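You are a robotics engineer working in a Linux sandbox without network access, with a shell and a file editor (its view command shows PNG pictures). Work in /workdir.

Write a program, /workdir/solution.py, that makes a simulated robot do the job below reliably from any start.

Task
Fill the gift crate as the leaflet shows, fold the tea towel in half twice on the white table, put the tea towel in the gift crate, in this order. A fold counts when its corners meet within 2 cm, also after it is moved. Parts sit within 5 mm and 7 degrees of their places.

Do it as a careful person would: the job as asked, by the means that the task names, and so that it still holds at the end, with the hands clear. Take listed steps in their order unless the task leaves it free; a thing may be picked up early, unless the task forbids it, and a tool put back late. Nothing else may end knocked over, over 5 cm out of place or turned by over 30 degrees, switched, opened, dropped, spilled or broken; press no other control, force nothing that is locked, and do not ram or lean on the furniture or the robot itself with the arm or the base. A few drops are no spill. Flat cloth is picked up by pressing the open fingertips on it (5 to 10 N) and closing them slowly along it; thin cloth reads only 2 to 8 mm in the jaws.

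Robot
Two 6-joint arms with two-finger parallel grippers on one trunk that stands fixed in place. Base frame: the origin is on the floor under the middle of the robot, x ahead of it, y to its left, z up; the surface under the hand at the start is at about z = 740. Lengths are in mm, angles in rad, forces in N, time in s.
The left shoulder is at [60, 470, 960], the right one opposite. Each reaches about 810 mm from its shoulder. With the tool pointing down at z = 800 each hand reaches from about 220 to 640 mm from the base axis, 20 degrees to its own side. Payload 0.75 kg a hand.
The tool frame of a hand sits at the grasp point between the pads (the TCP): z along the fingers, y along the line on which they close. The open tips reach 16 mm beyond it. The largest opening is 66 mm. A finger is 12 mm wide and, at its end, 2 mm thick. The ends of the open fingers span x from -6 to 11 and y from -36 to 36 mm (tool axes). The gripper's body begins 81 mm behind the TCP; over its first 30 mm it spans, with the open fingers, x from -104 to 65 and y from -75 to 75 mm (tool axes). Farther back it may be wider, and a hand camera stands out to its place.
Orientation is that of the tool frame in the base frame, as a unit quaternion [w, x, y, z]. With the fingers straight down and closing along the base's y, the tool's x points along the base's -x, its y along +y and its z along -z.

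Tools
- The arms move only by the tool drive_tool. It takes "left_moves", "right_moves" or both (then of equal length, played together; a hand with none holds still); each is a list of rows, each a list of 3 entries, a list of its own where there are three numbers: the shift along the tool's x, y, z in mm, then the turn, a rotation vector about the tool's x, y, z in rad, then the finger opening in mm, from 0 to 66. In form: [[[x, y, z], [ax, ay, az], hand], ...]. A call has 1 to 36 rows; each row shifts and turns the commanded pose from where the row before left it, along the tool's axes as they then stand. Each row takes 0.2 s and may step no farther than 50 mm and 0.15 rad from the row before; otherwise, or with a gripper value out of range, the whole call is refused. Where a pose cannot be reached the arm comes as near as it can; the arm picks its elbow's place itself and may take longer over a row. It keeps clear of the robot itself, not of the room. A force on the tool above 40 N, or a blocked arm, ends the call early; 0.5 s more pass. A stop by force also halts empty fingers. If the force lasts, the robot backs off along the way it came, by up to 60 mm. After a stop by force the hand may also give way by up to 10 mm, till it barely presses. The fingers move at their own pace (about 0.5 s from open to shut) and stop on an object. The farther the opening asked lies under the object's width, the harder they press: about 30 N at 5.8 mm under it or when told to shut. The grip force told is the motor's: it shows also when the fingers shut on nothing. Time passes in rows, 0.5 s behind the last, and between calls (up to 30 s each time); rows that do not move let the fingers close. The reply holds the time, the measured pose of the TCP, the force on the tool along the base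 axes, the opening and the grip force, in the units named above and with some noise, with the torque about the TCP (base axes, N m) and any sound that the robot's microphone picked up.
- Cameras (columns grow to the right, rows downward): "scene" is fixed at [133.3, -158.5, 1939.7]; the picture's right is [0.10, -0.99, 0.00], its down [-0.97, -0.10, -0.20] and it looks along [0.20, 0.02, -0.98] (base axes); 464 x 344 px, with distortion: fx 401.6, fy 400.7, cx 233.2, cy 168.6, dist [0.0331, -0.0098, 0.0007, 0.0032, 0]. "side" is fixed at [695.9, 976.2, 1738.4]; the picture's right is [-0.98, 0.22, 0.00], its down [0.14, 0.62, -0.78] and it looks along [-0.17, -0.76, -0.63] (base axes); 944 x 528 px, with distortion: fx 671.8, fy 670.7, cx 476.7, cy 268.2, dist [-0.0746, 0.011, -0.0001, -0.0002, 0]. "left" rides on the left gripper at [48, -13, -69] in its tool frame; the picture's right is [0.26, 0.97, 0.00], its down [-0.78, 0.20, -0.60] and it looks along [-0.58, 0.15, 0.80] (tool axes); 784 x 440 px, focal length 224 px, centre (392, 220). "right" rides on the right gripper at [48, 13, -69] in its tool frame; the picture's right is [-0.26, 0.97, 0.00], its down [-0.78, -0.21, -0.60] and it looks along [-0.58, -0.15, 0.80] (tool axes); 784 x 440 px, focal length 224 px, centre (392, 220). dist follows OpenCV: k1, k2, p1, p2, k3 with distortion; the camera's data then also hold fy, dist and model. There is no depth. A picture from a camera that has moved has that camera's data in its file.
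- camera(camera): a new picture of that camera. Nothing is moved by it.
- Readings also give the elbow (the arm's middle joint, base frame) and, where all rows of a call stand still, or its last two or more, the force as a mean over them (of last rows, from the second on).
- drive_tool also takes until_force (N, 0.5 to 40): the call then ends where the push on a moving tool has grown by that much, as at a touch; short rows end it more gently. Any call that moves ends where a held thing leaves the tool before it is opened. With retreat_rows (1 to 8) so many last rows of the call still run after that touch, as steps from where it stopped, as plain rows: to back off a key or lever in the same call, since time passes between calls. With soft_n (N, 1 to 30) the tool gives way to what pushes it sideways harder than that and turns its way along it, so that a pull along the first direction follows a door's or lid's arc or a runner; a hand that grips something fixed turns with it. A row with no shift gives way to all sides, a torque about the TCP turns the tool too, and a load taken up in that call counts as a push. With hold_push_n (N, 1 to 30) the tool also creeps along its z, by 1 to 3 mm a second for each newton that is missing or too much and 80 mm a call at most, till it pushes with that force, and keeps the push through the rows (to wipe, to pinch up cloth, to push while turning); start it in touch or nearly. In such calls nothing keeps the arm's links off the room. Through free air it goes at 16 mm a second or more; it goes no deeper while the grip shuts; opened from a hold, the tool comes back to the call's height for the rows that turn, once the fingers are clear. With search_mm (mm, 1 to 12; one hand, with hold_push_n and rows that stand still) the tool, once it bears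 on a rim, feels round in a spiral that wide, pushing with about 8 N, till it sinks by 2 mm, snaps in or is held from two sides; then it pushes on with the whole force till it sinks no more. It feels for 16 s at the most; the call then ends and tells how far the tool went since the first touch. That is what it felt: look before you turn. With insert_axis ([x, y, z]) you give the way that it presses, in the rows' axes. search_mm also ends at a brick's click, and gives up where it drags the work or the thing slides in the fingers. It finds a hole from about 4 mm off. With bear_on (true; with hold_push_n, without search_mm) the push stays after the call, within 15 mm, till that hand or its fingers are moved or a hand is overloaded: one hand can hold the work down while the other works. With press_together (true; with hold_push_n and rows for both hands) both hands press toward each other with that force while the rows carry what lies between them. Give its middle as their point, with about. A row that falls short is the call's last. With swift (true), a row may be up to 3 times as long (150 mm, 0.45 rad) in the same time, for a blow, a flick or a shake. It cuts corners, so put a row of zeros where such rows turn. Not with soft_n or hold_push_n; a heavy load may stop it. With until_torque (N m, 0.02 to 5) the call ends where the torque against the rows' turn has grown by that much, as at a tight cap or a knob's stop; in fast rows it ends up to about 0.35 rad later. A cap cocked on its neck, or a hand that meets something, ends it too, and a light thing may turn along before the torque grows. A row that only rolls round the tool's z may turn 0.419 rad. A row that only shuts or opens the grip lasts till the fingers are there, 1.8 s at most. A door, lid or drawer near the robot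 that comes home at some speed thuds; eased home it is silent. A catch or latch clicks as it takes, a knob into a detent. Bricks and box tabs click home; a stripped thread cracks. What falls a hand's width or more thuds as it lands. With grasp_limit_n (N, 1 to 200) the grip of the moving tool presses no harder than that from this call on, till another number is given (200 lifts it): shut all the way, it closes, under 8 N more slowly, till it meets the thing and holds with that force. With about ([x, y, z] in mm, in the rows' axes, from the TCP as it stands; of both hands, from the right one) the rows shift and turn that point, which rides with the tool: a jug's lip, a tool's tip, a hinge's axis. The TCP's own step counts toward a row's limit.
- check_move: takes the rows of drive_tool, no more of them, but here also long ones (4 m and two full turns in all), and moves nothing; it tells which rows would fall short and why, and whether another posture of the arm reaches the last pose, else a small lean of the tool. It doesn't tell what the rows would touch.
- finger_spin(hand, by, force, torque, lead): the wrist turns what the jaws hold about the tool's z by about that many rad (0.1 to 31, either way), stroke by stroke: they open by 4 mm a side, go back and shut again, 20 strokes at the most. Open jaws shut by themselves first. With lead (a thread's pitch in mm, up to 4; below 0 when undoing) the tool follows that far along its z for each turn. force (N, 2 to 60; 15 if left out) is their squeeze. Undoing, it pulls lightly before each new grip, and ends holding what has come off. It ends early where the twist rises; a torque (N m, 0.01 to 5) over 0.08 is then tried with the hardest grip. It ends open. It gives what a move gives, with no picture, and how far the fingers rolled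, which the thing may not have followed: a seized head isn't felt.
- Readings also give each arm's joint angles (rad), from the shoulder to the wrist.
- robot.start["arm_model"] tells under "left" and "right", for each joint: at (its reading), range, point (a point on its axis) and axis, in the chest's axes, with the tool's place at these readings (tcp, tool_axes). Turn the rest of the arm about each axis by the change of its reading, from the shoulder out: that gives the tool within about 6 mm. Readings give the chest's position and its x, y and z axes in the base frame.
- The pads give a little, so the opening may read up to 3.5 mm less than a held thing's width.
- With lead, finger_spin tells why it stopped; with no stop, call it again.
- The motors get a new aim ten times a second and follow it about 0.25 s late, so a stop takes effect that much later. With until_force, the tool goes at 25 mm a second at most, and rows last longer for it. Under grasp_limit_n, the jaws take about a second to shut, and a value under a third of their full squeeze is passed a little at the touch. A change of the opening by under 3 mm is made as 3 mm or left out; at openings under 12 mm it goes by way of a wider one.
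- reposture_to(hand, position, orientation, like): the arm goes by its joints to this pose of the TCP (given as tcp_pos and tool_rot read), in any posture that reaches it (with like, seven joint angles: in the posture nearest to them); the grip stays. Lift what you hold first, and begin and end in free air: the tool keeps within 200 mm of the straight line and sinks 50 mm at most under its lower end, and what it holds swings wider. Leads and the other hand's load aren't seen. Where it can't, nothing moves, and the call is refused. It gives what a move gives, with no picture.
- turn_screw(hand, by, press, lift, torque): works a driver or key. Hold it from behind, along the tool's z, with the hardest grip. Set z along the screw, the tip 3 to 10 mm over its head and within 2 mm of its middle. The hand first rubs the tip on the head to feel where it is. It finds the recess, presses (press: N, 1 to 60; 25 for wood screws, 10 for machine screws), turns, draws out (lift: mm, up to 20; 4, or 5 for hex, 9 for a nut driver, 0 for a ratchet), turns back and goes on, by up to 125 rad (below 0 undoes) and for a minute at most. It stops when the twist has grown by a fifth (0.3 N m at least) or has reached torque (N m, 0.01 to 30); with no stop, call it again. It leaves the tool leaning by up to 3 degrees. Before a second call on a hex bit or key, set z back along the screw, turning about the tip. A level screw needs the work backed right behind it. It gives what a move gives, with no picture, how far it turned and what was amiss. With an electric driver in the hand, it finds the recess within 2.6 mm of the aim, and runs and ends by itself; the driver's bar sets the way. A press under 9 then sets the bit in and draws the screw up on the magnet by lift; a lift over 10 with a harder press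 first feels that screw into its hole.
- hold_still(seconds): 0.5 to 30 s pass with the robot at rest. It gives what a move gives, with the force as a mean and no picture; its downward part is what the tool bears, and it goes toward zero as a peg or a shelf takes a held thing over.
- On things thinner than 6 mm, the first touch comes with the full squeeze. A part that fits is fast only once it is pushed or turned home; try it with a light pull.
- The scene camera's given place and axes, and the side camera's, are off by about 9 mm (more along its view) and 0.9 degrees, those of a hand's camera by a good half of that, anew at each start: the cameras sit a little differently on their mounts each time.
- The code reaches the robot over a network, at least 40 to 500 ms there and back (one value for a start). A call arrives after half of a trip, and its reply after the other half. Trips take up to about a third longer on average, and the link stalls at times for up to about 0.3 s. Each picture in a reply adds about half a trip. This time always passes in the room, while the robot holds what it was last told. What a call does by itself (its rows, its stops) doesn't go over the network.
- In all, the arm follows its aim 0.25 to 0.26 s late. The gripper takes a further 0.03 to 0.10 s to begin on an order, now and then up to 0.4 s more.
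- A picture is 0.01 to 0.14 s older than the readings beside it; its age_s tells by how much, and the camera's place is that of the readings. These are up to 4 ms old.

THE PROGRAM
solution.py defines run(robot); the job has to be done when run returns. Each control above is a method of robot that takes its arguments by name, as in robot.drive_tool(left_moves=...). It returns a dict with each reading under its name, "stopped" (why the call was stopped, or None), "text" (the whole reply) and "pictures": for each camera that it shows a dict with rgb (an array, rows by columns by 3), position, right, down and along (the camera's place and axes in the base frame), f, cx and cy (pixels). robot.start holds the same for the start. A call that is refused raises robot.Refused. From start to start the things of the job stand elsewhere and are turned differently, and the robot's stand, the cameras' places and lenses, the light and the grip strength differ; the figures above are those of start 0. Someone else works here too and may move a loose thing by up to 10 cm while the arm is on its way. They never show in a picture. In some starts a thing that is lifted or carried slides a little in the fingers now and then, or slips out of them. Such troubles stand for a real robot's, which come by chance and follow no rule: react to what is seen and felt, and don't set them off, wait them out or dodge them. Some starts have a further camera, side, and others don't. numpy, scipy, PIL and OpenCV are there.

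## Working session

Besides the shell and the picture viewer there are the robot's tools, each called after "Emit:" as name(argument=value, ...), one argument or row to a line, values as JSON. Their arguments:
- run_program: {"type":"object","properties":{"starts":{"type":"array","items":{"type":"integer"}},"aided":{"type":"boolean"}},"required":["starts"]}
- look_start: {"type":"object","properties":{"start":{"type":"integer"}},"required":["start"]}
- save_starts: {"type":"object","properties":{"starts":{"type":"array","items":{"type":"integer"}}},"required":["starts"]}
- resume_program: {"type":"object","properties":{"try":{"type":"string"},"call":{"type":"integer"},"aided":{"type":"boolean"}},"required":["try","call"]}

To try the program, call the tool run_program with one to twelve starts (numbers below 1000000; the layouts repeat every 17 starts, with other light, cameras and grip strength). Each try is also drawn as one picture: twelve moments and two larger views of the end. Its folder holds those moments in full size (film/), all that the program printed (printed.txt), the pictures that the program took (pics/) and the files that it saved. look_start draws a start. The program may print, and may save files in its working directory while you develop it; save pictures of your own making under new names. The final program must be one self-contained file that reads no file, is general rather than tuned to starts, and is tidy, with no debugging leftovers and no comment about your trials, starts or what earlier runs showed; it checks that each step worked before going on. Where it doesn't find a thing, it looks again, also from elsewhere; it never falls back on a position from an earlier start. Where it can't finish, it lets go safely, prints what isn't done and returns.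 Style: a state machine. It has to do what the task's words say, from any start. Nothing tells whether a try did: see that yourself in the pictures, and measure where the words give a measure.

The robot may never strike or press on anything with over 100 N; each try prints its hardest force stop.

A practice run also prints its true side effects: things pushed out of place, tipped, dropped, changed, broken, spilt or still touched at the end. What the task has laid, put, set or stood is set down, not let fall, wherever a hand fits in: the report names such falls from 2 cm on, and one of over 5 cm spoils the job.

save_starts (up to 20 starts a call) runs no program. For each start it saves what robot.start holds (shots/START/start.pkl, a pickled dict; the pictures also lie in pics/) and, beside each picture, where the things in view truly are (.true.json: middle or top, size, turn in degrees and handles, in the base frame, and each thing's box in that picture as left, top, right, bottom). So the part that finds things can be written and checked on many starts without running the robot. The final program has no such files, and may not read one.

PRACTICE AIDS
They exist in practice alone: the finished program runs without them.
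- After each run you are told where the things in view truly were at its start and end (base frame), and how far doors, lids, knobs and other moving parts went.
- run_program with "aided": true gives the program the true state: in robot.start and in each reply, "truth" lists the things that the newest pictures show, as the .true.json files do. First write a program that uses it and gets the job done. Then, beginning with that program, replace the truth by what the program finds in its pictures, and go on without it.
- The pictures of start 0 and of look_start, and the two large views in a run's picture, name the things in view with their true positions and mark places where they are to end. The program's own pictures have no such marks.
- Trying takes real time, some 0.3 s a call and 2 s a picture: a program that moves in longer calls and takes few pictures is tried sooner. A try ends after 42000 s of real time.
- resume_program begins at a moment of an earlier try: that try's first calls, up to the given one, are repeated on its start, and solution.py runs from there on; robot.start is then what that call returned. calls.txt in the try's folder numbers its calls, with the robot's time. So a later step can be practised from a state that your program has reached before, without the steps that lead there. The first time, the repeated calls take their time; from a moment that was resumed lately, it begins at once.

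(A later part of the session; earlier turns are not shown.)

```bash
cd /workdir; cat src/i_towel.py | head -520
```

```text
# --------------------------------------------------------------------------
# The tea towel. It is lifted by its corners so that its own weight straightens it.
# --------------------------------------------------------------------------

TOWEL_WIDTH, TOWEL_LENGTH = 300.0, 420.0
DIAGONAL = math.hypot(TOWEL_WIDTH, TOWEL_LENGTH)
NIP = vec(8, 0, 16.5)  # where the fingertips hold cloth, in the tool frame
AJAR = 36.0  # the usual opening before a pinch
CLOTH = 1.1  # the least opening that cloth gives

Corner = collections.namedtuple("Corner", "tip inward blunt", defaults=[0.0])
# The fingers meet at `point`. One of them may stand there from the start, while the other begins
# in the direction `away` from it, and `drop` lower: on the bare table, to push several layers up.
Pinch = collections.namedtuple("Pinch", "point yaws opening away drop", defaults=[vec(0, 0, 0), 0.0])
# Pinches of the left and the right hand, given along the two edges of a corner.
FLAT_PINCHES = Pinch(vec(21, 45, 0), [0], AJAR, -EY), Pinch(vec(45, 21, 0), [math.pi / 2], AJAR, -EX)
DOUBLE_PINCHES = Pinch(vec(28, 38, 0), [0], 47, -EY, 1.6), Pinch(vec(36, 28, 0), [-math.pi / 2], 45, -EX, 2.1)


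def tips(arm):
    return apply(arm.pose, NIP)


def tips_at(point, R):
    return pose(point - R @ NIP, R)


def opened(T, pinch, opening):
    """The pose of a hand at an opening, if its fingers meet at T."""
    away, point = np.sign(T[:3, 1] @ pinch.away) * T[:3, 1], apply(T, NIP)
    roll = rot(pinch.drop / max(opening, 18) * np.cross(UP, away))
    return tips_at(point + roll @ away * max(opening, 4) / 2, roll @ T[:3, :3])


def at_corner(corner, pinch):
    yaw = heading(corner.inward) - math.pi / 4
    return pinch._replace(point=apply(level(corner.tip, yaw), pinch.point), yaws=np.add(pinch.yaws, yaw),
                          away=rot(yaw * UP) @ pinch.away)


def crossing(lines):
    """The point nearest to some lines, each given by two points, and how far the farthest passes from it."""
    across = [np.eye(3) - np.outer(unit(b - a), unit(b - a)) for a, b in lines]
    point = np.linalg.lstsq(sum(across), sum(M @ a for M, (a, _) in zip(across, lines)), rcond=None)[0]
    return point, max(norm(M @ (point - a)) for M, (a, _) in zip(across, lines))


def corner_of(points, outward):
    """The corner of a patch that lies farthest in a direction: the tightest right angle around it."""
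    tip = points[(points @ outward).argmax()]
    close = points[np.linalg.norm(points - tip, axis=1) < 60] - tip
    wedges = []
    for angle in heading(-close.mean(0)) + np.linspace(-0.5, 0.5, 41):
        normals = np.array([toward(angle - math.pi / 4), toward(angle + math.pi / 4)])
        apex = (close @ normals.T).max(0) @ normals
        wedges.append((norm(apex) + 5 * norm(toward(angle) + unit(close.mean(0))), apex, -toward(angle)))
    _, apex, inward = cheapest(wedges)
    return Corner(at_height(tip + apex * min(1, 6 / (norm(apex) + 1e-6)), TABLE), inward, norm(apex))


def squared(left, right):
    """The two corners of an edge, each pointing as that edge demands."""
    along = unit(left.tip - right.tip)
    return [corner._replace(inward=unit(np.cross(along, UP) - side * along)) for corner, side in ((left, 1), (right, -1))]


def lie_flat(corners, width):
    """Whether the corners of an edge are sharp and as far apart as they should be."""
    return abs(norm(corners[0].tip - corners[1].tip) - width) < 22 and max(corner.blunt for corner in corners) < 19


def glide(paths, goals, step):
    """Extend paths in step with each other: the fingertips go straight while the wrists turn evenly."""
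    rows = math.ceil(max(norm(gap(path.end, goals[path.arm]) * (1, 1, 1, 150, 150, 150)) for path in paths) / step + 0.01)
    return [path.glide(goals[path.arm], NIP, rows) for path in paths]


class Hands:
    """The two hands as they deal with cloth."""

    def __init__(self, bench):
        self.bench = bench
        self.left, self.right = bench.arms
        self.yaws = {}  # for each hand that holds the towel, how it is turned

    def hold_poses(self, arm, point, yaw, before, steady=None):
        """(cost, pose) for the ways to hold the fingertips at a point, if need be with a `steady` lean."""
        way = heading(point - arm.shoulder)
        for lean, to, turn in itertools.product(np.arange(0, 1.45, 0.12), (way, way - 0.5, way + 0.5, yaw), (0, -0.4, 0.4)):
            T = tips_at(point, downward(yaw + turn, lean, to))
            tilt = abs(lean - 0.35) if steady is None else 8 * norm(T[:3, 2] - downward(yaw, steady)[:, 2])
            yield arm.strain(T) + tilt + 5 * abs(turn) + 2 * norm(gap(before, T)[3:]), T

    def pinch_poses(self, arm, pinch):
        """(cost, pose) for the ways to have the fingertips meet on the table, best at one of the pinch's yaws."""
        for yaw, turn, lean in itertools.product(pinch.yaws, np.arange(-3, 4) * 0.2, np.arange(-0.36, 1, 0.12)):
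            T = tips_at(at_height(pinch.point, TABLE + 2 + pinch.drop / 2 + max(3 * lean, -9 * lean)), downward(yaw + turn, lean))
            above = shifted(opened(T, pinch, pinch.opening), 50 * UP)
            yield arm.strain(T) + arm.strain(above) / 3 + abs(lean - 0.4) + (pinch.drop + 3 * (lean < 0.1)) * abs(lean - 0.12) + 8 * turn ** 2, T

    def choose(self, offers, before=None):
        """One pose from each arm's offers: the cheapest that keep clear of the room and of the other hand.

        The hands also keep clear of each other on their way from the poses `before`.
        """
        shape = hand(AJAR)
        obstacles = [(ROOM, pose(-20 * UP)), (STAND, pose())] + self.bench.things()
        obstacles += [(shape, arm.pose) for arm in self.bench.arms if arm not in offers]
        ranked = [sorted((option for option in offer if option[0] < math.inf), key=lambda option: option[0])
                  for offer in offers.values()]
        clear = [itertools.islice((option for option in options if clearance(shape, option[1], obstacles, 13) > 12), 40)
                 for options in ranked]

        def apart(poses, share=0.0):
            first, *others = [nudged(T, share * gap(T, earlier)) for T, earlier in zip(poses, before or poses)]
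            return clearance(shape, first, [(shape, T) for T in others])
        for choice in sorted(itertools.product(*clear), key=lambda choice: sum(cost for cost, _ in choice)):
            poses = [T for _, T in choice]
            if apart(poses) > 24 and min(apart(poses, 0.35), apart(poses, 0.65)) > 12:
                return dict(zip(offers, poses))
        raise Trouble("the hands cannot get there")

    def play(self, *paths):
        """Cloth that shifts in the fingers may stop a call, so go on for as long as they still feel it."""
        for _ in range(8):
            stopped = self.bench.run(*paths)
            if any(arm.width < CLOTH for arm in self.yaws):
                raise Trouble("it has left the fingers")
            if not stopped:
                return
            if "left the tool" not in stopped:
                break
        raise Trouble(stopped)

    def draw(self, *stops, step=28.0, rest=0, steady=None):
        """Take the hands that hold the towel through stops, each a point for every such hand, the left first."""
        paths = [Path(arm) for arm in self.bench.arms if arm in self.yaws]
        for points in stops:
            begins = [apply(path.end, NIP) for path in paths]
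            turns = [wrap(self.yaws[path.arm] + path.arm.outward * 0.7) - wrap(tool_yaw(path.end) + path.arm.outward * 0.7)
                     for path in paths]
            legs = math.ceil(max(*map(norm, np.subtract(points, begins) / 150), *map(abs, turns)) + 0.01)
            for left in np.linspace(1, 0, legs + 1)[1:]:
                offers = {path.arm: self.hold_poses(path.arm, point + left * (begin - point),
                                                    self.yaws[path.arm] - left * turn, path.end, steady)
                          for path, point, begin, turn in zip(paths, points, begins, turns)}
                glide(paths, self.choose(offers, [path.end for path in paths]), step)
        self.play(*(path.wait(rest) for path in paths))
        dbg('  drew', [path.arm.width for path in paths], *[tips(path.arm).round() for path in paths], '|', *own())  # DEV

    def aim(self, pinches):
        """For each arm, the pose at which its fingers meet in a pinch."""
        goals = self.choose({arm: self.pinch_poses(arm, pinch) for arm, pinch in pinches.items()})
        dbg('  aim', *[(arm.side, apply(T, NIP).round(), round(tool_yaw(T) / DEG), round(math.acos(-T[2, 2]) / DEG)) for arm, T in goals.items()])  # DEV
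        return goals

    def hover(self, poses):
        self.play(*glide([Path(arm) for arm in poses], {arm: shifted(T, 20 * UP) for arm, T in poses.items()}, 16))

    def pressing(self, steps, force):
        """Come close to the cloth. Gives paths that press the fingertips on it and go through (pose, opening) steps."""
        self.hover({arm: stops[0][0] for arm, stops in steps.items()})
        self.bench.settle(*steps, tries=1)
        paths = []
        for arm, ((first, _), *later) in steps.items():
            # A soft arm pushes straight down when it is sent down and back. It is softer the farther it reaches,
            # and digs in when it slides outward.
            back, slide = at_height(arm.shoulder - first[:3, 3], 0), gap(first, later[-1][0])[:3]
            depth = force * (norm(back) / 480) ** 2 * (1 + 0.5 * unit(back) @ slide / max(norm(slide), 5))
            push = max(depth, 3) * (0.57 * unit(back) - UP)
            paths.append(Path(arm).line(first, 5).by(push, 5))
            for i, (T, opening) in enumerate(later, 1):
                paths[-1].open(opening).add(shifted(T, push - 0.1 * i * UP))
        return paths

    def pinch(self, pinches, force=9.0):
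        """Pinch the cloth up. The hands that catch it are noted in `yaws`."""
        goals = self.aim(pinches)
        steps = {arm: [(opened(goals[arm], pinch, opening), opening) for opening in (*np.arange(pinch.opening, 13, -4), 0)]
                 for arm, pinch in pinches.items()}
        for arm, ((T, opening), *_) in reversed(steps.items()):
            self.bench.go(arm, shifted(T, 55 * UP), opening)
        paths = self.pressing(steps, force)
        with contextlib.suppress(Trouble):  # thick cloth may push back too hard
            film(self, paths)  # DEV
            self.play(*paths)
        self.play(*(Path(arm).open(0).wait(1) for arm in goals if arm.width > 4))
        dbg('  pressed', *[(arm.width, (tips(arm) - apply(T, NIP)).round(), round(arm.force[2])) for arm, T in goals.items()], *own())  # DEV
        self.play(*(Path(arm).line(T, 10).by(30 * UP, 10) for arm, T in goals.items()))
        self.yaws.update({arm: tool_yaw(T) for arm, T in goals.items() if arm.width > CLOTH})
        [self.bench.look(arm) for arm in goals]; dbg('  lifted', [arm.width for arm in goals], *own())  # DEV

    def unpinch(self, pinches):
        """Set the cloth down and open the fingers: the inner one holds it, the outer one brushes the pinch flat."""
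        goals = {arm: shifted(T, (1 + pinches[arm].drop / 2) * UP) for arm, T in self.aim(pinches).items()}
        paths = self.pressing({arm: [(opened(goals[arm], pinch._replace(drop=-1 - pinch.drop), opening), opening)
                                     for opening in (0, *np.arange(14, pinch.opening + 4, 5))]
                               for arm, pinch in pinches.items()}, 3.0)
        self.yaws = {}
        self.play(*paths)
        [self.bench.look(arm) for arm in goals]; dbg('  opened', *[g6(gap(arm.goal, arm.pose)) for arm in goals], *own(), gaps())  # DEV
        self.play(*(Path(arm).by(24 * UP, 8).by(-50 * arm.goal[:3, 2], 25) for arm in goals))
        [self.bench.look(arm) for arm in goals]; dbg('FOLDED', *own(), gaps())  # DEV

    def release(self, *arms):
        self.yaws = {arm: yaw for arm, yaw in self.yaws.items() if arm not in arms}
        away = {arm: unit(UP - 2 * arm.goal[:3, 2]) for arm in arms}
        self.play(*(Path(arm).open(AJAR).wait(1).by(24 * away[arm], 8).by(45 * away[arm], 25) for arm in arms))

    def stretch(self, most):
        """Move the hands apart until the cloth holds them back, or are `most` apart. Gives the length between them."""
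        def apart(poses):
            return apply(poses[0], NIP) - apply(poses[1], NIP)
        lags = []
        while True:
            told = apart([arm.goal for arm in self.bench.arms])
            span = norm(apart([arm.pose for arm in self.bench.arms]))
            lags.append(norm(told) - span)
            if norm(told) > most - 5 or lags[-1] > min(lags) + 10:
                dbg('  stretch', span, np.round(lags), self.left.force, self.right.force, *own())  # DEV
                return span
            more = min(22, most - norm(told)) / 2
            self.play(*(Path(arm).by(arm.outward * more * unit(told)) for arm in self.bench.arms))

    def facing(self, arm, point, distance, aside, lean):
        """A pose with the fingertips some way before a point in the air, about `aside` from the arm's own way."""
        offers = []
        for turn, more in itertools.product((0, -0.2, 0.2, -0.4, 0.4), (0, -0.15, 0.15, -0.3, 0.3)):
            way = heading(point - arm.shoulder) - arm.outward * aside + turn
            T = tips_at(point - distance * toward(way), downward(way, lean + more))
            offers.append((arm.strain(T) + 5 * abs(turn) + 5 * abs(more), T))
        return self.choose({arm: offers})[arm]

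    def lowest_in(self, arm, guess):
        """The eye of a hand's camera, and the point beside a guess in whose line the towel's lowest corner hangs."""
        view = self.bench.look(arm)
        rows, columns = np.nonzero(self.bench.towel_pixels(view))
        points = view.on_plane(np.c_[columns, rows], guess, at_height(guess - view.eye, 0))
        points = points[np.linalg.norm((points - guess)[:, :2], axis=1) < 150]
        if len(points) < 100:
            raise Trouble("it does not hang from the hand")
        return view.eye, points[np.linalg.norm(points - points[points[:, 2].argmin()], axis=1) < 32].mean(0)

    def catch(self, holder, taker):
        """Take the lowest corner of the hanging towel, found from three sides. Tells whether that worked."""
        bench, sights = self.bench, []
        point = at_height(tips(holder), TABLE + 170)
        for distance, rise, aside, lean in ((170, -20, 0, 0.8), (120, -50, -0.55, 0.8), (120, -50, 0.55, 0.8), (60, -8, 0.55, 1.2)):
            bench.go(taker, self.facing(taker, point + rise * UP, distance, aside, lean), OPEN)
            sights.append(self.lowest_in(taker, point))
            point, miss = crossing(sights[-3:]) if len(sights) > 1 else (sights[0][1], 0)
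            if norm((point - tips(holder))[:2]) > 150 or point[2] < TABLE + 60:
                return False
        dbg('  lowest', point.round(), miss, 'true', (min(own(), key=lambda c: c[2]) - point).round())  # DEV
        T = backed(tips_at(point, taker.goal[:3, :3]), -12)
        if miss > 15 or taker.strain(T) == math.inf:
            return False
        self.play(Path(taker).line(T, 15))
        bench.settle(taker, within=3, tries=1)
        self.play(Path(taker).open(0).wait(1))
        bench.look(taker); dbg('  caught', taker.width, *own())  # DEV
        if taker.width < CLOTH:
            self.play(Path(taker).open(OPEN).line(backed(T, 80), 30))
            return False
        self.yaws[taker] = tool_yaw(T)
        return True


class Folder(Hands):
    def __init__(self, bench):
        super().__init__(bench)
        self.site = None  # the middle of the line on which the corners are to lie, along the table's near edge
        self.swaps = self.flips = 0  # how often the towel has gone from hand to hand, and from end to end
        self.span = None  # the length of cloth between the hands
        self.corners = None  # the two near corners of the towel where it lies, the left first
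        self.pinches = {}  # for each hand that has pinched a flat corner, how

    def abreast(self, x, y, height, apart=None):
        return [self.site + (x, y + side * (apart or self.span) / 2, height) for side in (1, -1)]

    def farthest(self, x, y):
        """How far, up to x, both hands can go beyond the site."""
        x = min(x, 580 - self.site[0])
        while max(norm((point - arm.shoulder)[:2]) for arm, point in zip(self.bench.arms, self.abreast(x, y, 0))) > 700:
            x -= 10
        return x

    def patch(self, view):
        points = self.bench.towel_points(view)
        if len(points) < 300:
            raise Trouble("the towel is not to be seen")
        return points

    def corner_in(self, view, expected, reach=110.0):
        """The corner that a view shows near an expected one, and whether all around its tip is in sight."""
        points = self.bench.towel_points(view, near(pose(expected.tip), reach + 12), 1.0)
        if len(points) < 300:
            return expected, False
        found = corner_of(points, -expected.inward)
        around = found.tip + [6 * toward(angle) for angle in range(6)]
        clear = view.shows(around).all() and abs(found.tip - expected.tip).max() < reach
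        blur = 1.3 * norm(found.tip - view.eye) / view.focal[0]
        found = found._replace(tip=found.tip + blur * found.inward)
        dbg('  corner', view.arm and view.arm.side, clear, found.tip[:2].round(), round(heading(found.inward) / DEG), round(found.blunt), 'true', (min(own(), key=lambda c: norm(c - found.tip)) - found.tip).round())  # DEV
        return found, clear

    def find_corner(self, arm, corner, reach=110.0):
        """Look closely for the corner that is expected to lie like this one."""
        seen = corner
        for distance in (200, 300, 220):
            view = self.bench.peek(arm, seen.tip, distance, lean=0.2)
            seen, clear = self.corner_in(view, Corner(seen.tip, corner.inward), reach)
            if clear:
                return seen
        raise Trouble("a corner is not to be seen")

    def make_room(self):
        """Choose where to fold, and move the empty block off that place."""
        bench = self.bench
        x = bench.edges[0] + 40
        fixed, loose = (ndimage.distance_transform_edt(bench.free_space(things)[FLOOR[:, 0, 0] > x - 35] > 0) * CELL
                        for things in (bench.things(bench.block), [(BLOCK, bench.block.pose)]))

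        def margin(room, y):
            return room[:round(270 / CELL), abs(FLOOR[0, :, 1] - y) < TOWEL_WIDTH / 2].min()

        def cost(y):
            stretch = norm(self.right.shoulder[:2] - (x + TOWEL_LENGTH / 2, y - TOWEL_WIDTH / 2))
            return (abs(y - 100) / 150 + 4 * ramp(stretch, 640, 720) ** 2
                    + 6 * ramp(margin(fixed, y), 70, 10) ** 2 + 2 * ramp(margin(loose, y), 60, 25))
        y = min(range(70, 260, 10), key=cost)
        self.site = vec(x, y, TABLE)
        dbg('site', self.site, margin(fixed, y), margin(loose, y))  # DEV
        return State.MOVE_BLOCK if margin(loose, y) < 30 else State.LIFT_TOWEL

    def lift_towel(self):
        """Take the heap by the part that sticks out most."""
        bench = self.bench
        bench.park()
        middle = self.patch(bench.look()).mean(0)
        arm = self.left if middle[1] > 0 else self.right
        self.swaps, self.flips, self.pinches = 0, 0, {}
        for attempt in range(4):
            points = self.patch(bench.peek(arm, middle - 30 * EX, 330, lean=0.05))
            middle = points.mean(0)
            room = at_floor(bench.free_space(bench.things()), points)
            end = points[np.argmax(np.linalg.norm(points - middle, axis=1) + 3 * np.minimum(room, 25)
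                                   - 0.3 * np.linalg.norm(points - arm.shoulder, axis=1))]
            inward = unit(points[np.linalg.norm(points - end, axis=1) < 50].mean(0) - end)
            bench.heap = None
            self.pinch({arm: Pinch(end + (26 + 8 * attempt) * inward, range(6), 40 + 8 * attempt)}, 4 + 2 * attempt)
            if self.yaws:
                self.draw([at_height(middle, TABLE + 220)], step=35)
                return State.TAKE_DIAGONAL
        raise Trouble("the fingers do not catch it")

    def take_diagonal(self):
        """Let the towel hang from one hand and take its lowest corner with the other, until they hold a diagonal."""
        bench = self.bench
        (holder,) = self.yaws
        taker, x, y = bench.other(holder), 360 - self.site[0], 50 - self.site[1]
        self.swaps += 1
        for yaw in (1, 2.3, -0.3, 1.7, 0.4, 1) * (self.swaps < 6):
            self.yaws[holder] = -holder.outward * yaw
            self.draw([self.site + (x, y, DIAGONAL + 80)], step=35, rest=3)
            if self.catch(holder, taker):
                break
        else:
            raise Trouble("the fingers do not catch it")
        self.draw(self.abreast(x, y, 330, min(norm(tips(holder) - tips(taker)) - 25, DIAGONAL - 95)), step=35)
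        self.span = self.stretch(DIAGONAL - 55) - 15
        if self.span > TOWEL_LENGTH - 30 and (taker is self.right or self.swaps > 1):
            return State.TAKE_EDGE
        slope = self.span / 2.2 * unit((0, 1, -holder.outward))
        self.draw([self.site + (x, y, 280) + side * slope for side in (1, -1)], step=35)
        self.release(holder)
        bench.withdraw(holder, vec(0, 120 * holder.outward, 40), 40)
        return State.TAKE_DIAGONAL

    def lay(self, y, hanging):
        """Let the towel down in front of the table and draw it over the edge, so that its end trails flat.

        Gives a view from above."""
        gap_x = max(-110, 180 - self.site[0])
        far = self.farthest(0.8 * hanging, y)
        height = hanging * (math.sqrt(0.02 + 1.35 * (1 - far / hanging)) - 0.14)
        for x, z, step, rest in ((0, 45, 32, 0), (gap_x, 40, 14, 4), (gap_x, -45, 20, 0)):
            left, right = self.abreast(x, y, hanging + z)
            left[0] = max(left[0], 180 + 90 * ramp(left[1], 300, 400))  # clear of its own shoulder
            self.draw([left, right], step=step, rest=rest)
        self.draw(self.abreast(20, y, height), self.abreast(far, y, height), step=22)
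        for _ in range(3):
            view = self.bench.look()
            lack = self.site[0] - np.percentile(self.patch(view)[:, 0], 0.2)
            dbg('  laid', far, height, lack)  # DEV
            if lack < 20 or height > hanging - 70:
                break
            height += min(lack, 45)
            self.draw(self.abreast(far, y, height), step=15)
        return view

    def lay_end(self, y, width, hanging):
        """Lay the lower end of the hanging towel down, and find its corners. Tells whether they lie flat."""
        view = self.lay(y, hanging)
        x = np.percentile(self.patch(view)[:, 0], 3) - self.site[0]
        seen = [self.corner_in(view, corner) for corner in squared(*(Corner(tip, EX) for tip in self.abreast(x, y, 0, width)))]
        (left, left_clear), (right, right_clear) = seen
        if left_clear and not right_clear:
            right = Corner(left.tip + width * toward(heading(left.inward) - math.pi / 4), EX)
        elif right_clear and not left_clear:
            left = Corner(right.tip + width * toward(heading(right.inward) + math.pi / 4), EX)
        self.corners = squared(left, right)
        return lie_flat(self.corners, width)

    def take_edge(self):
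        """Held along its diagonal, the towel trails its other two corners over the table. Pinch the right one."""
        y = self.span / 2 - 130
        points = self.patch(self.lay(y, TOWEL_WIDTH * TOWEL_LENGTH / DIAGONAL))
        inward = unit((1, 0.4, 0))
        peak = Corner(points[(points @ inward).argmin()], inward)
        self.draw([vec(tips(self.left)[0], self.site[1] + 175, TABLE + 45), tips(self.right)])
        self.release(self.left)
        for extra in (0, 6, 12):
            peak = self.find_corner(self.left, Corner(peak.tip, inward), 60)
            yaws = heading(peak.inward) + vec(-135, -45, 45, 135) * DEG
            self.pinch({self.left: Pinch(peak.tip + (33 + extra) * peak.inward, yaws, 34 + extra)})
            if self.left in self.yaws:
                break
        else:
            raise Trouble("the fingers do not catch it")
        self.yaws = {self.left: max(-1.6, self.yaws[self.left] - 0.8), self.right: 0.9}
        self.draw([at_height(tips(arm), TABLE + 200) for arm in self.bench.arms], self.abreast(100, 0, TOWEL_LENGTH - 10, 205))
        self.span = self.stretch(TOWEL_WIDTH - 30) - 10
        return State.SPREAD

    def spread(self):
        """Lay the towel's lower end down. Unless all four corners are fit for the fold, take it by that end next."""
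        if self.lay_end(0, TOWEL_WIDTH, TOWEL_LENGTH - 45) and self.pinches:
            return State.FIRST_FOLD
        far = self.farthest(240, 0)
        self.draw(self.abreast(far, 0, 70), self.abreast(far - 35, 0, 22))
        self.release(*self.bench.arms)
        self.flips += 1
        if self.flips > 4 or abs(norm(self.corners[0].tip - self.corners[1].tip) - TOWEL_WIDTH + 30) > 70:
            raise Trouble("it does not lie flat")
        return State.TAKE_END

    def take_corners(self, corners, pinches):
        """Pinch the two corners of an edge, with a wider bite where that fails, and note how they are held."""
        for extra in (0, 3, 6):
            todo = {}
            for arm, corner, pinch in zip(self.bench.arms, corners, pinches):
                if arm not in self.yaws:
                    self.pinches[arm] = pinch._replace(point=pinch.point + extra * (vec(1, 1, 0) - pinch.away), opening=pinch.opening + extra)
                    todo[arm] = at_corner(self.find_corner(arm, corner, 60) if extra else corner, self.pinches[arm])
            self.pinch(todo)
            for arm in todo.keys() & self.yaws.keys():
                self.pinches[arm] = self.pinches[arm]._replace(yaws=self.pinches[arm].yaws + (self.yaws[arm] - todo[arm].yaws))
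            if len(self.yaws) == 2:
                self.span = norm(tips(self.left) - tips(self.right))
                return
        raise Trouble("the fingers do not catch it")

    def meeting(self, corners, short=0.0):
        """The pinches that put the held corners on these, or `short` of them."""
        shift = short * unit(corners[0].inward + corners[1].inward)
        return {arm: at_corner(corner._replace(tip=corner.tip + shift), self.pinches[arm])
                for arm, corner in zip(self.bench.arms, corners)}

    def take_end(self):
        corners = squared(*map(self.find_corner, self.bench.arms, self.corners))
        self.take_corners(corners, FLAT_PINCHES)
        if not lie_flat(corners, TOWEL_WIDTH):
            self.pinches = {}
        self.draw(self.abreast(90, 0, 250), self.abreast(80, 0, TOWEL_LENGTH), step=32)
        return State.SPREAD

    def fold(self, width, length):
        """Bring the held corners onto those that lie, and check the size of what is left."""
        bench, hanging = self.bench, length / 2
        middle = (self.corners[0].tip + self.corners[1].tip) / 2 - self.site
        self.draw(self.abreast(self.farthest(middle[0] + 0.9 * hanging, middle[1]), middle[1], 0.6 * hanging),
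                  self.abreast(middle[0] + 90, middle[1], 55), step=18)
        self.hover(self.aim(self.meeting(self.corners, 18)))
        seen = [self.corner_in(bench.look(arm), corner, 22) for arm, corner in zip(bench.arms, self.corners)]
        self.corners = squared(*(close if clear else rough for (close, clear), rough in zip(seen, self.corners)))
        self.unpinch(self.meeting(self.corners, -6 * (width < TOWEL_WIDTH)))
        bench.park()
        sides = sorted(cv2.minAreaRect(self.patch(bench.look())[:, :2].astype(np.float32))[1])
        dbg('  sides', sides)  # DEV
        if abs(np.subtract(sides, (hanging + 5, width + 5))).max() > 28:
            raise Trouble("the fold is not even")

    def first_fold(self):
        self.fold(TOWEL_WIDTH, TOWEL_LENGTH)
        return State.TURN_TOWEL

    def turn_towel(self):
        """Lift the folded towel by its right end, and give it a quarter turn in the air."""
        left, right = self.corners
        spine = Corner(right.tip + unit(left.inward + right.inward) * TOWEL_LENGTH / 2, -left.inward)
        right, spine = ends = squared(*(self.find_corner(self.right, corner) for corner in (right, spine)))
        self.bench.go(self.left, tips_at(right.tip + (30, 190, 110), downward(0, 0.2)))
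        self.take_corners(ends, DOUBLE_PINCHES)
        middle = (right.tip + spine.tip) / 2 + (0, 110, TOWEL_WIDTH + 25)
        half = (tips(self.left) - tips(self.right)) * (0.5, 0.5, 0)
        for turn in (0, *[(math.pi / 2 - heading(half) % (2 * math.pi)) / 3] * 3):
            self.yaws, half = {arm: yaw + turn for arm, yaw in self.yaws.items()}, rot(turn * UP) @ half
            self.draw([middle + half, middle - half])
        [self.bench.look(arm) for arm in self.bench.arms]; side_view()  # DEV
        return State.SECOND_FOLD

    def second_fold(self):
        y = max(-55, 20 - self.site[1])
        for _ in range(2):
            if self.lay_end(y, TOWEL_LENGTH / 2 - 6, TOWEL_WIDTH - 30):
                break
        self.fold(TOWEL_LENGTH / 2, TOWEL_WIDTH)
```

```bash
cd /workdir; sed -n 520,600p src/i_towel.py; cat src/j_job.py; cat exp/q3.py; cat exp/res1.py; cat exp/dev.py
```

```text
        self.fold(TOWEL_LENGTH / 2, TOWEL_WIDTH)
        return State.STOW

    def stow(self):
        """Take the folded towel by its closed side, and draw it flat over the rim into the crate."""
        bench, arm = self.bench, self.right
        away = unit(self.corners[1].tip - self.corners[0].tip)
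        side = self.corners[1].tip + TOWEL_WIDTH / 4 * np.cross(UP, away)
        for bite in (30, 35, 40):
            points = self.patch(bench.peek(arm, side, 220, lean=0.1)) - side
            side = side + np.percentile(points[abs(points @ np.cross(UP, away)) < 20] @ away, 99.5) * away
            self.pinch({arm: Pinch(side - bite * away, [heading(away) + math.pi / 2], bite + 12, away, 4.5)})
            if self.yaws:
                break
        else:
            raise Trouble("the fingers do not catch it")
        middle = apply(bench.crate, (0, (Crate.SLOT - 3 - Crate.INNER) / 2, 0))
        turn = max(range(4), key=lambda k: (bench.crate @ QUARTERS[k])[:3, 0] @ (middle - side))
        ahead, half = (bench.crate @ QUARTERS[turn])[:3, 0], (Crate.INNER, (Crate.INNER + Crate.SLOT - 3) / 2)[turn % 2]
        rim, top = (half + 70, 63) if turn == 3 else (half + 8, Crate.RIM)
        drag = functools.partial(self.draw, step=14, steady=math.acos(-arm.goal[2, 2]))
        self.yaws[arm] += heading(ahead) - heading(away)
        drag([middle - (rim + 25) * ahead + (top + 32) * UP])
        bench.peek(self.left, tips(arm) - 50 * UP, 380, lean=0.9)  # DEV
        drag([middle - (half - 40) * ahead + (top + 32) * UP], [middle + (half - 25) * ahead + 68 * UP])
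        bench.look(); bench.look(arm)  # DEV
        drag([middle + (half - 48) * ahead + 28 * UP])
        bench.look(arm); more(self, drag, middle, ahead, half)  # DEV
        self.release(arm)
        bench.peek(arm, apply(bench.crate, (0, -30, 0)), 260); dbg('STOWED', *apply(inv(bench.crate), own()).round(), gaps())  # DEV
        return State.INSPECT

    def rescue_towel(self):
        """Put down what the hands still hold, and begin anew."""
        self.yaws = {arm: yaw for arm, yaw in self.yaws.items() if arm.width > CLOTH}
        for arm in self.bench.arms:
            if arm not in self.yaws:
                self.release(arm)
                self.bench.move(self.bench.aside(arm))
        if self.yaws:
            apart = 140 if len(self.yaws) > 1 else 1
            self.draw(*(self.abreast(x, -30, z, apart)[:len(self.yaws)] for x, z in ((170, 400), (150, 250), (40, 45))))
            self.release(*self.yaws)
        return State.LIFT_TOWEL


# --------------------------------------------------------------------------
# The state machine
# --------------------------------------------------------------------------

class Job:
    def __init__(self, robot):
        self.bench = Bench(robot)
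        self.packer, self.folder = Packer(self.bench), Folder(self.bench)
        self.state = State.SURVEY
        self.mishaps = collections.Counter()
        self.block_place = None  # where the slotted block belongs while it stands aside
        self.stowed = False

    def steps(self):
        """For each state, its step and the state that follows a mishap in it."""
        packer, folder = self.packer, self.folder
        return {
            State.SURVEY: (packer.survey, State.SURVEY),
            State.NEXT_PART: (packer.next_part, State.RESCUE_PART),
            State.FIND_PART: (packer.find_part, State.RESCUE_PART),
            State.PICK: (packer.pick, State.RESCUE_PART),
            State.CARRY: (packer.carry, State.RESCUE_PART),
            State.HAND_OVER: (packer.hand_over, State.RESCUE_PART),
            State.SET_ASIDE: (packer.set_aside, State.RESCUE_PART),
            State.PLACE: (packer.place, State.RESCUE_PART),
            State.CHECK_PART: (packer.check_part, State.RESCUE_PART),
            State.RESCUE_PART: (packer.rescue_part, State.RESCUE_PART),
            State.MAKE_ROOM: (folder.make_room, State.GIVE_UP),
            State.MOVE_BLOCK: (self.move_block, State.RESCUE_BLOCK),
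            State.LIFT_TOWEL: (folder.lift_towel, State.RESCUE_TOWEL),
            State.TAKE_DIAGONAL: (folder.take_diagonal, State.RESCUE_TOWEL),
            State.TAKE_EDGE: (folder.take_edge, State.RESCUE_TOWEL),
            State.SPREAD: (folder.spread, State.RESCUE_TOWEL),
            State.TAKE_END: (folder.take_end, State.RESCUE_TOWEL),
            State.FIRST_FOLD: (folder.first_fold, State.RESCUE_TOWEL),
            State.TURN_TOWEL: (folder.turn_towel, State.RESCUE_TOWEL),
            State.SECOND_FOLD: (folder.second_fold, State.RESCUE_TOWEL),
            State.STOW: (folder.stow, State.RESCUE_TOWEL),
            State.RESCUE_TOWEL: (folder.rescue_towel, State.RESCUE_TOWEL),
            State.INSPECT: (self.inspect, State.RESCUE_TOWEL),
            State.RETURN_BLOCK: (self.return_block, State.RESCUE_BLOCK),
            State.RESCUE_BLOCK: (self.rescue_block, State.RESCUE_BLOCK),
        }

    def shift_block(self, places):
        """Carry the block to the first of these places that the left hand can reach."""
        bench, block = self.bench, self.bench.block
        ways = self.packer.ways(bench.left, block, block.pose)
        for place in places:
            for _, grip, T in ways:
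                aside = access(bench.left, block, place, grip, grip.wide, bench.obstacles(block))[1]
                if aside is not None:
                    dbg('block to', aside[:3, 3])  # DEV
                    self.packer.take(block, bench.left, grip, T)
                    self.packer.put_down(block, aside)
                    return

    def move_block(self):
        block = self.bench.block
        self.block_place = block.pose if self.block_place is None else self.block_place
        reserved = Solid(box((-40, -180, 0), (280, 190, 10)) + self.folder.site)
        self.shift_block(self.packer.free_places(block, pose(R=block.pose[:3, :3]), block.pose[:3, 3], reserved))
        return State.LIFT_TOWEL

    def return_block(self):
        if self.block_place is not None:
            self.shift_block([self.block_place])
        self.bench.park()
        return State.DONE

    def rescue_block(self):
        bench, block = self.bench, self.bench.block
        if block.arm is not None and block.grip.fits(block.arm.width):
            self.packer.put_down(block, standing(block.arm.pose @ block.in_hand))
        self.packer.get_clear(block)
        block.pose = standing(bench.search(find_block, bench.left, block.last)[1].pose)
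        return State.RETURN_BLOCK if self.stowed else State.MOVE_BLOCK

    def inspect(self):
        """See that the towel lies within the crate."""
        bench = self.bench
        bench.park()
        points = apply(inv(bench.crate), bench.towel_points(bench.look(), z=TABLE + 20))
        dbg('inspect', len(points), points.min(0), points.max(0), [seat_err(p) for p in bench.parts])  # DEV
        self.stowed = True
        return State.RETURN_BLOCK

    def give_up(self, reason):
        """Set down what the hands hold, and tell what is left to do."""
        bench, packer = self.bench, self.packer
        for part in filter(None, map(bench.load, bench.arms)):
            with contextlib.suppress(Trouble):
                packer.put_away(part)
        with contextlib.suppress(Trouble):
            if self.folder.yaws:
                self.folder.rescue_towel()
            bench.park()
        undone = [f"the {part.name} is not in its place" for part in bench.parts if not part.packed]
        undone += ["the slotted block is not back in its place" if self.stowed else "the towel is not folded and in the crate"]
        print(f"Stopped, because {reason}. Not done: {'; '.join(undone)}.")

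    def run(self):
        while self.state is not State.DONE:
            step, fallback = self.steps()[self.state]
            checkpoint(self)  # DEV
            try:
                self.state = step()
            except (Trouble, self.bench.robot.Refused) as trouble:
                dbg('TROUBLE', self.state.name, trouble); [self.bench.look(a) for a in (*self.bench.arms, None)]  # DEV
                self.mishaps[fallback, self.packer.part] += 1
                self.mishaps[fallback, self.packer.part] += 2 * (fallback is State.RESCUE_TOWEL)  # DEV
                if fallback is State.GIVE_UP or self.mishaps[fallback, self.packer.part] > 5:
                    self.give_up(f"in step {self.state.name} {trouble}")
                    return
                self.state = fallback
        print("The crate is filled, and the folded towel lies in it.")


def run(robot):
    Job(robot).run()

def run(robot):
    global FILM
    job = restore(robot, '022_start102', 339); f = job.folder; job.bench.look()
    f.first_fold(); FILM = 1
    guarded(f.turn_towel)

def more(f, drag, middle, ahead, half):
    b = f.bench; b.look(); dbg('LOW', *apply(inv(b.crate), own()).round(), gaps())
    drag([middle + 120 * UP], [middle - 60 * ahead + 290 * UP], [middle - (half + 45) * ahead + 290 * UP], rest=3, step=20)
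    b.peek(f.left, tips(f.right) - 90 * UP, 380, lean=0.9)
    drag(*([middle + a * ahead + z * UP] for a, z in ((-half - 45, 190), (-half + 40, 130), (half - 25, 68), (half - 48, 28))))
    b.look(f.right)
def run(robot):
    Folder.rescue_towel = lambda self: State.DONE
    job = restore(robot, '022_start102', 339); job.bench.look(); guarded(job.run)

NAMES = {'red jar': 'rhubarb sauce jar', 'purple jar': 'chia jam jar', 'yellow jar': 'maple syrup jar', 'green jar': 'chutney jar', 'divider': 'crate divider', 'spoon': 'jam spoon', 'dipper': 'syrup dipper'}
def g6(g): return np.r_[g[:3], g[3:] / DEG].round(1)
def gs(g): return '%s/%d/w%d' % (apply(g.tool, TIP).round(), round(math.acos(-g.tool[2, 2]) / DEG), g.width)
def err(part, T):
    t = LOG.truth.get(NAMES.get(part.name))
    if not t: return '--'
    return np.r_[apply(T, part.model.high * UP / 2) - t['centre'], wrap(heading(T[:3, 0]) / DEG - t['yaw'], 180) * (part.turns is TWOFOLD), math.acos(min(1, T[2, 2])) / DEG, t['tilt']].round(1)
def seat_err(part):
    t, c = LOG.truth.get(NAMES.get(part.name)), LOG.truth.get('gift crate')
    if not t: return '--'
    C = level(at_height(c['centre'], 740), c['yaw'] * DEG)
    return np.r_[apply(inv(C @ part.home), t['centre']) - part.model.high * UP / 2, wrap(t['yaw'] - c['yaw'], 180), t['tilt']].round(1)
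def rel_err(b, part, T):
    t, c = LOG.truth.get(NAMES.get(part.name)), LOG.truth.get('gift crate')
    if not t: return '--'
    return (apply(inv(b.crate) @ T, part.model.high * UP / 2) - apply(inv(level(at_height(c['centre'], 740), c['yaw'] * DEG)), t['centre'])).round(1)
def own(): return np.array(LOG.truth['tea towel']['own_corners'])
def gaps(): C = own(); return [int(norm(C[i] - C[j])) for i, j in ((0, 3), (1, 2), (0, 1), (2, 3), (0, 2), (1, 3))]
def checkpoint(job):
    "save what is needed to resume"
    b = job.bench
    dbg('==', job.state.name)
    d = dict(state=job.state.name, err=[o.error for o in (b.scene, b.left, b.right)], seat=[a.seat for a in b.arms],
             arm=[(a.command, a.opening, a.aim, a.trim, a.play) for a in b.arms], crate=b.crate if CRATE in b.marks else None,
             fix=list(b.fixtures.values()), heap=b.heap and b.heap.parts[0], edges=b.edges,
             parts=[dict(p.__dict__, model=None, grips=None, turns=None, arm=p.arm and p.arm.side, grip=p.grip and p.grips.index(p.grip)) for p in b.parts + [b.block]],
             part=job.packer.part and job.packer.part.name,
             folder={k: [tuple(c) for c in v] if k == 'corners' and v else v for k, v in job.folder.__dict__.items() if k not in ('bench', 'left', 'right', 'yaws', 'pinches')}, pinches={a.side: tuple(y) for a, y in job.folder.pinches.items()}, yaws={a.side: y for a, y in job.folder.yaws.items()})
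    _cps[LOG.n] = d; _pk.dump(_cps, open('cp.pkl', 'wb'))
_cps = {}
def restore(robot, run, n):
    d = _pk.load(open('/workdir/runs/%s/cp.pkl' % run, 'rb'))[n]
    now = robot.start
    first = _pk.load(open('/workdir/shots/0/start.pkl', 'rb'))
    robot.start = first; job = Job(robot); b = job.bench; robot.start = dict(now, pictures=now.get('pictures') or {})
    b.survey = Survey()
    for o, e, s in zip((b.scene, b.left, b.right), d['err'], (SCENE_SPREAD, ARM_SPREAD, ARM_SPREAD)):
        o.error = e; b.survey.register(o, s); b.survey.add([o], lambda x, e=e, s=s: (x - e) / s * 30)
    for a, s, c in zip(b.arms, d['seat'], d['arm']):
        a.read(now if 'left_tcp_pos' in now else robot.hold_still(seconds=0.5)); a.seat = s; a.command, a.opening, a.aim, a.trim, a.play = c
    b.marks[CRATE] = m = b.survey.landmark(d['crate']); b.survey.add([m], lambda e: e / vec(.5, .5, .003))
    b.fixtures = dict(zip((HOLDER, LEAFLET), d['fix'])); b.heap = None if d['heap'] is None else Solid(d['heap']); b.edges = d['edges']
    for p, q in zip(b.parts + [b.block], d['parts']):
        p.__dict__.update({k: v for k, v in q.items() if k in ('pose', 'last', 'in_hand', 'packed', 'home')})
        p.arm = q['arm'] and getattr(b, q['arm']); p.grip = None if q['grip'] is None else p.grips[min(q['grip'], len(p.grips) - 1)]
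        if p.name == d['part']: job.packer.part = p
    job.folder.__dict__.update(d['folder']); job.folder.yaws = {getattr(b, k): v for k, v in d['yaws'].items()}
    job.folder.corners = [Corner(*c) for c in d['folder'].get('corners') or []]
    job.folder.pinches = {getattr(b, k): Pinch(*v) for k, v in d.get('pinches', {}).items()}
    for (k, (T, w)), p in zip(sorted(d.get('grips', {}).items()), FLAT_PINCHES):
        job.folder.pinches[getattr(b, k)] = p._replace(point=vec(1, 1, 0) * (6 + w / 2) - p.away * w / 2, opening=w)
    job.state = State[d['state']]
    return job
def guarded(f):
    try: f()
    except Exception as e:
        import traceback; dbg(traceback.format_exc()); print(repr(e)[:200])
def auto_restore(robot):
    import glob
    now = robot.start
    for fn in sorted(glob.glob('/workdir/runs/0[2-9]*/cp.pkl')):
        try: cps = _pk.load(open(fn, 'rb'))
        except Exception: continue
        f = open(fn.replace('cp.pkl', 'log.pkl'), 'rb'); last = hit = None
        while True:
            try: n, name, kw, r, t = _pk.load(f)
            except Exception: break
            last = r if 'left_tcp_pos' in r else last
            if n in cps and abs(last['time_s'] - now.get('time_s', last['time_s'])) < 4:
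                if 'left_tcp_pos' not in now: now = robot.start = robot.hold_still(seconds=0.5)
                if all(norm(np.subtract(last[k], now[k])) < 1.2 for k in ('left_tcp_pos', 'right_tcp_pos')):
                    hit = n
        if hit is not None: dbg('restored', fn, hit); job = restore(robot, fn.split('/')[-2], hit); job.bench.look(); return job
FILM = 0
def film(f, paths):
    "play a pinch in pieces, with pictures"
    if FILM and len(paths[0].rows) > 9:
        for k in (-5, -2):
            heads = []
            for p in paths: h = copy.copy(p); h.rows, p.rows = p.rows[:k], p.rows[k:]; heads.append(h)
            f.play(*heads); [f.bench.look(p.arm) for p in paths]; dbg('   film', *[(p.arm.width, tips(p.arm).round(1), round(p.arm.force[2])) for p in paths], *own())
def side_view():
    with contextlib.suppress(Exception): LOG.camera(camera='side')
def more(*a): pass
```

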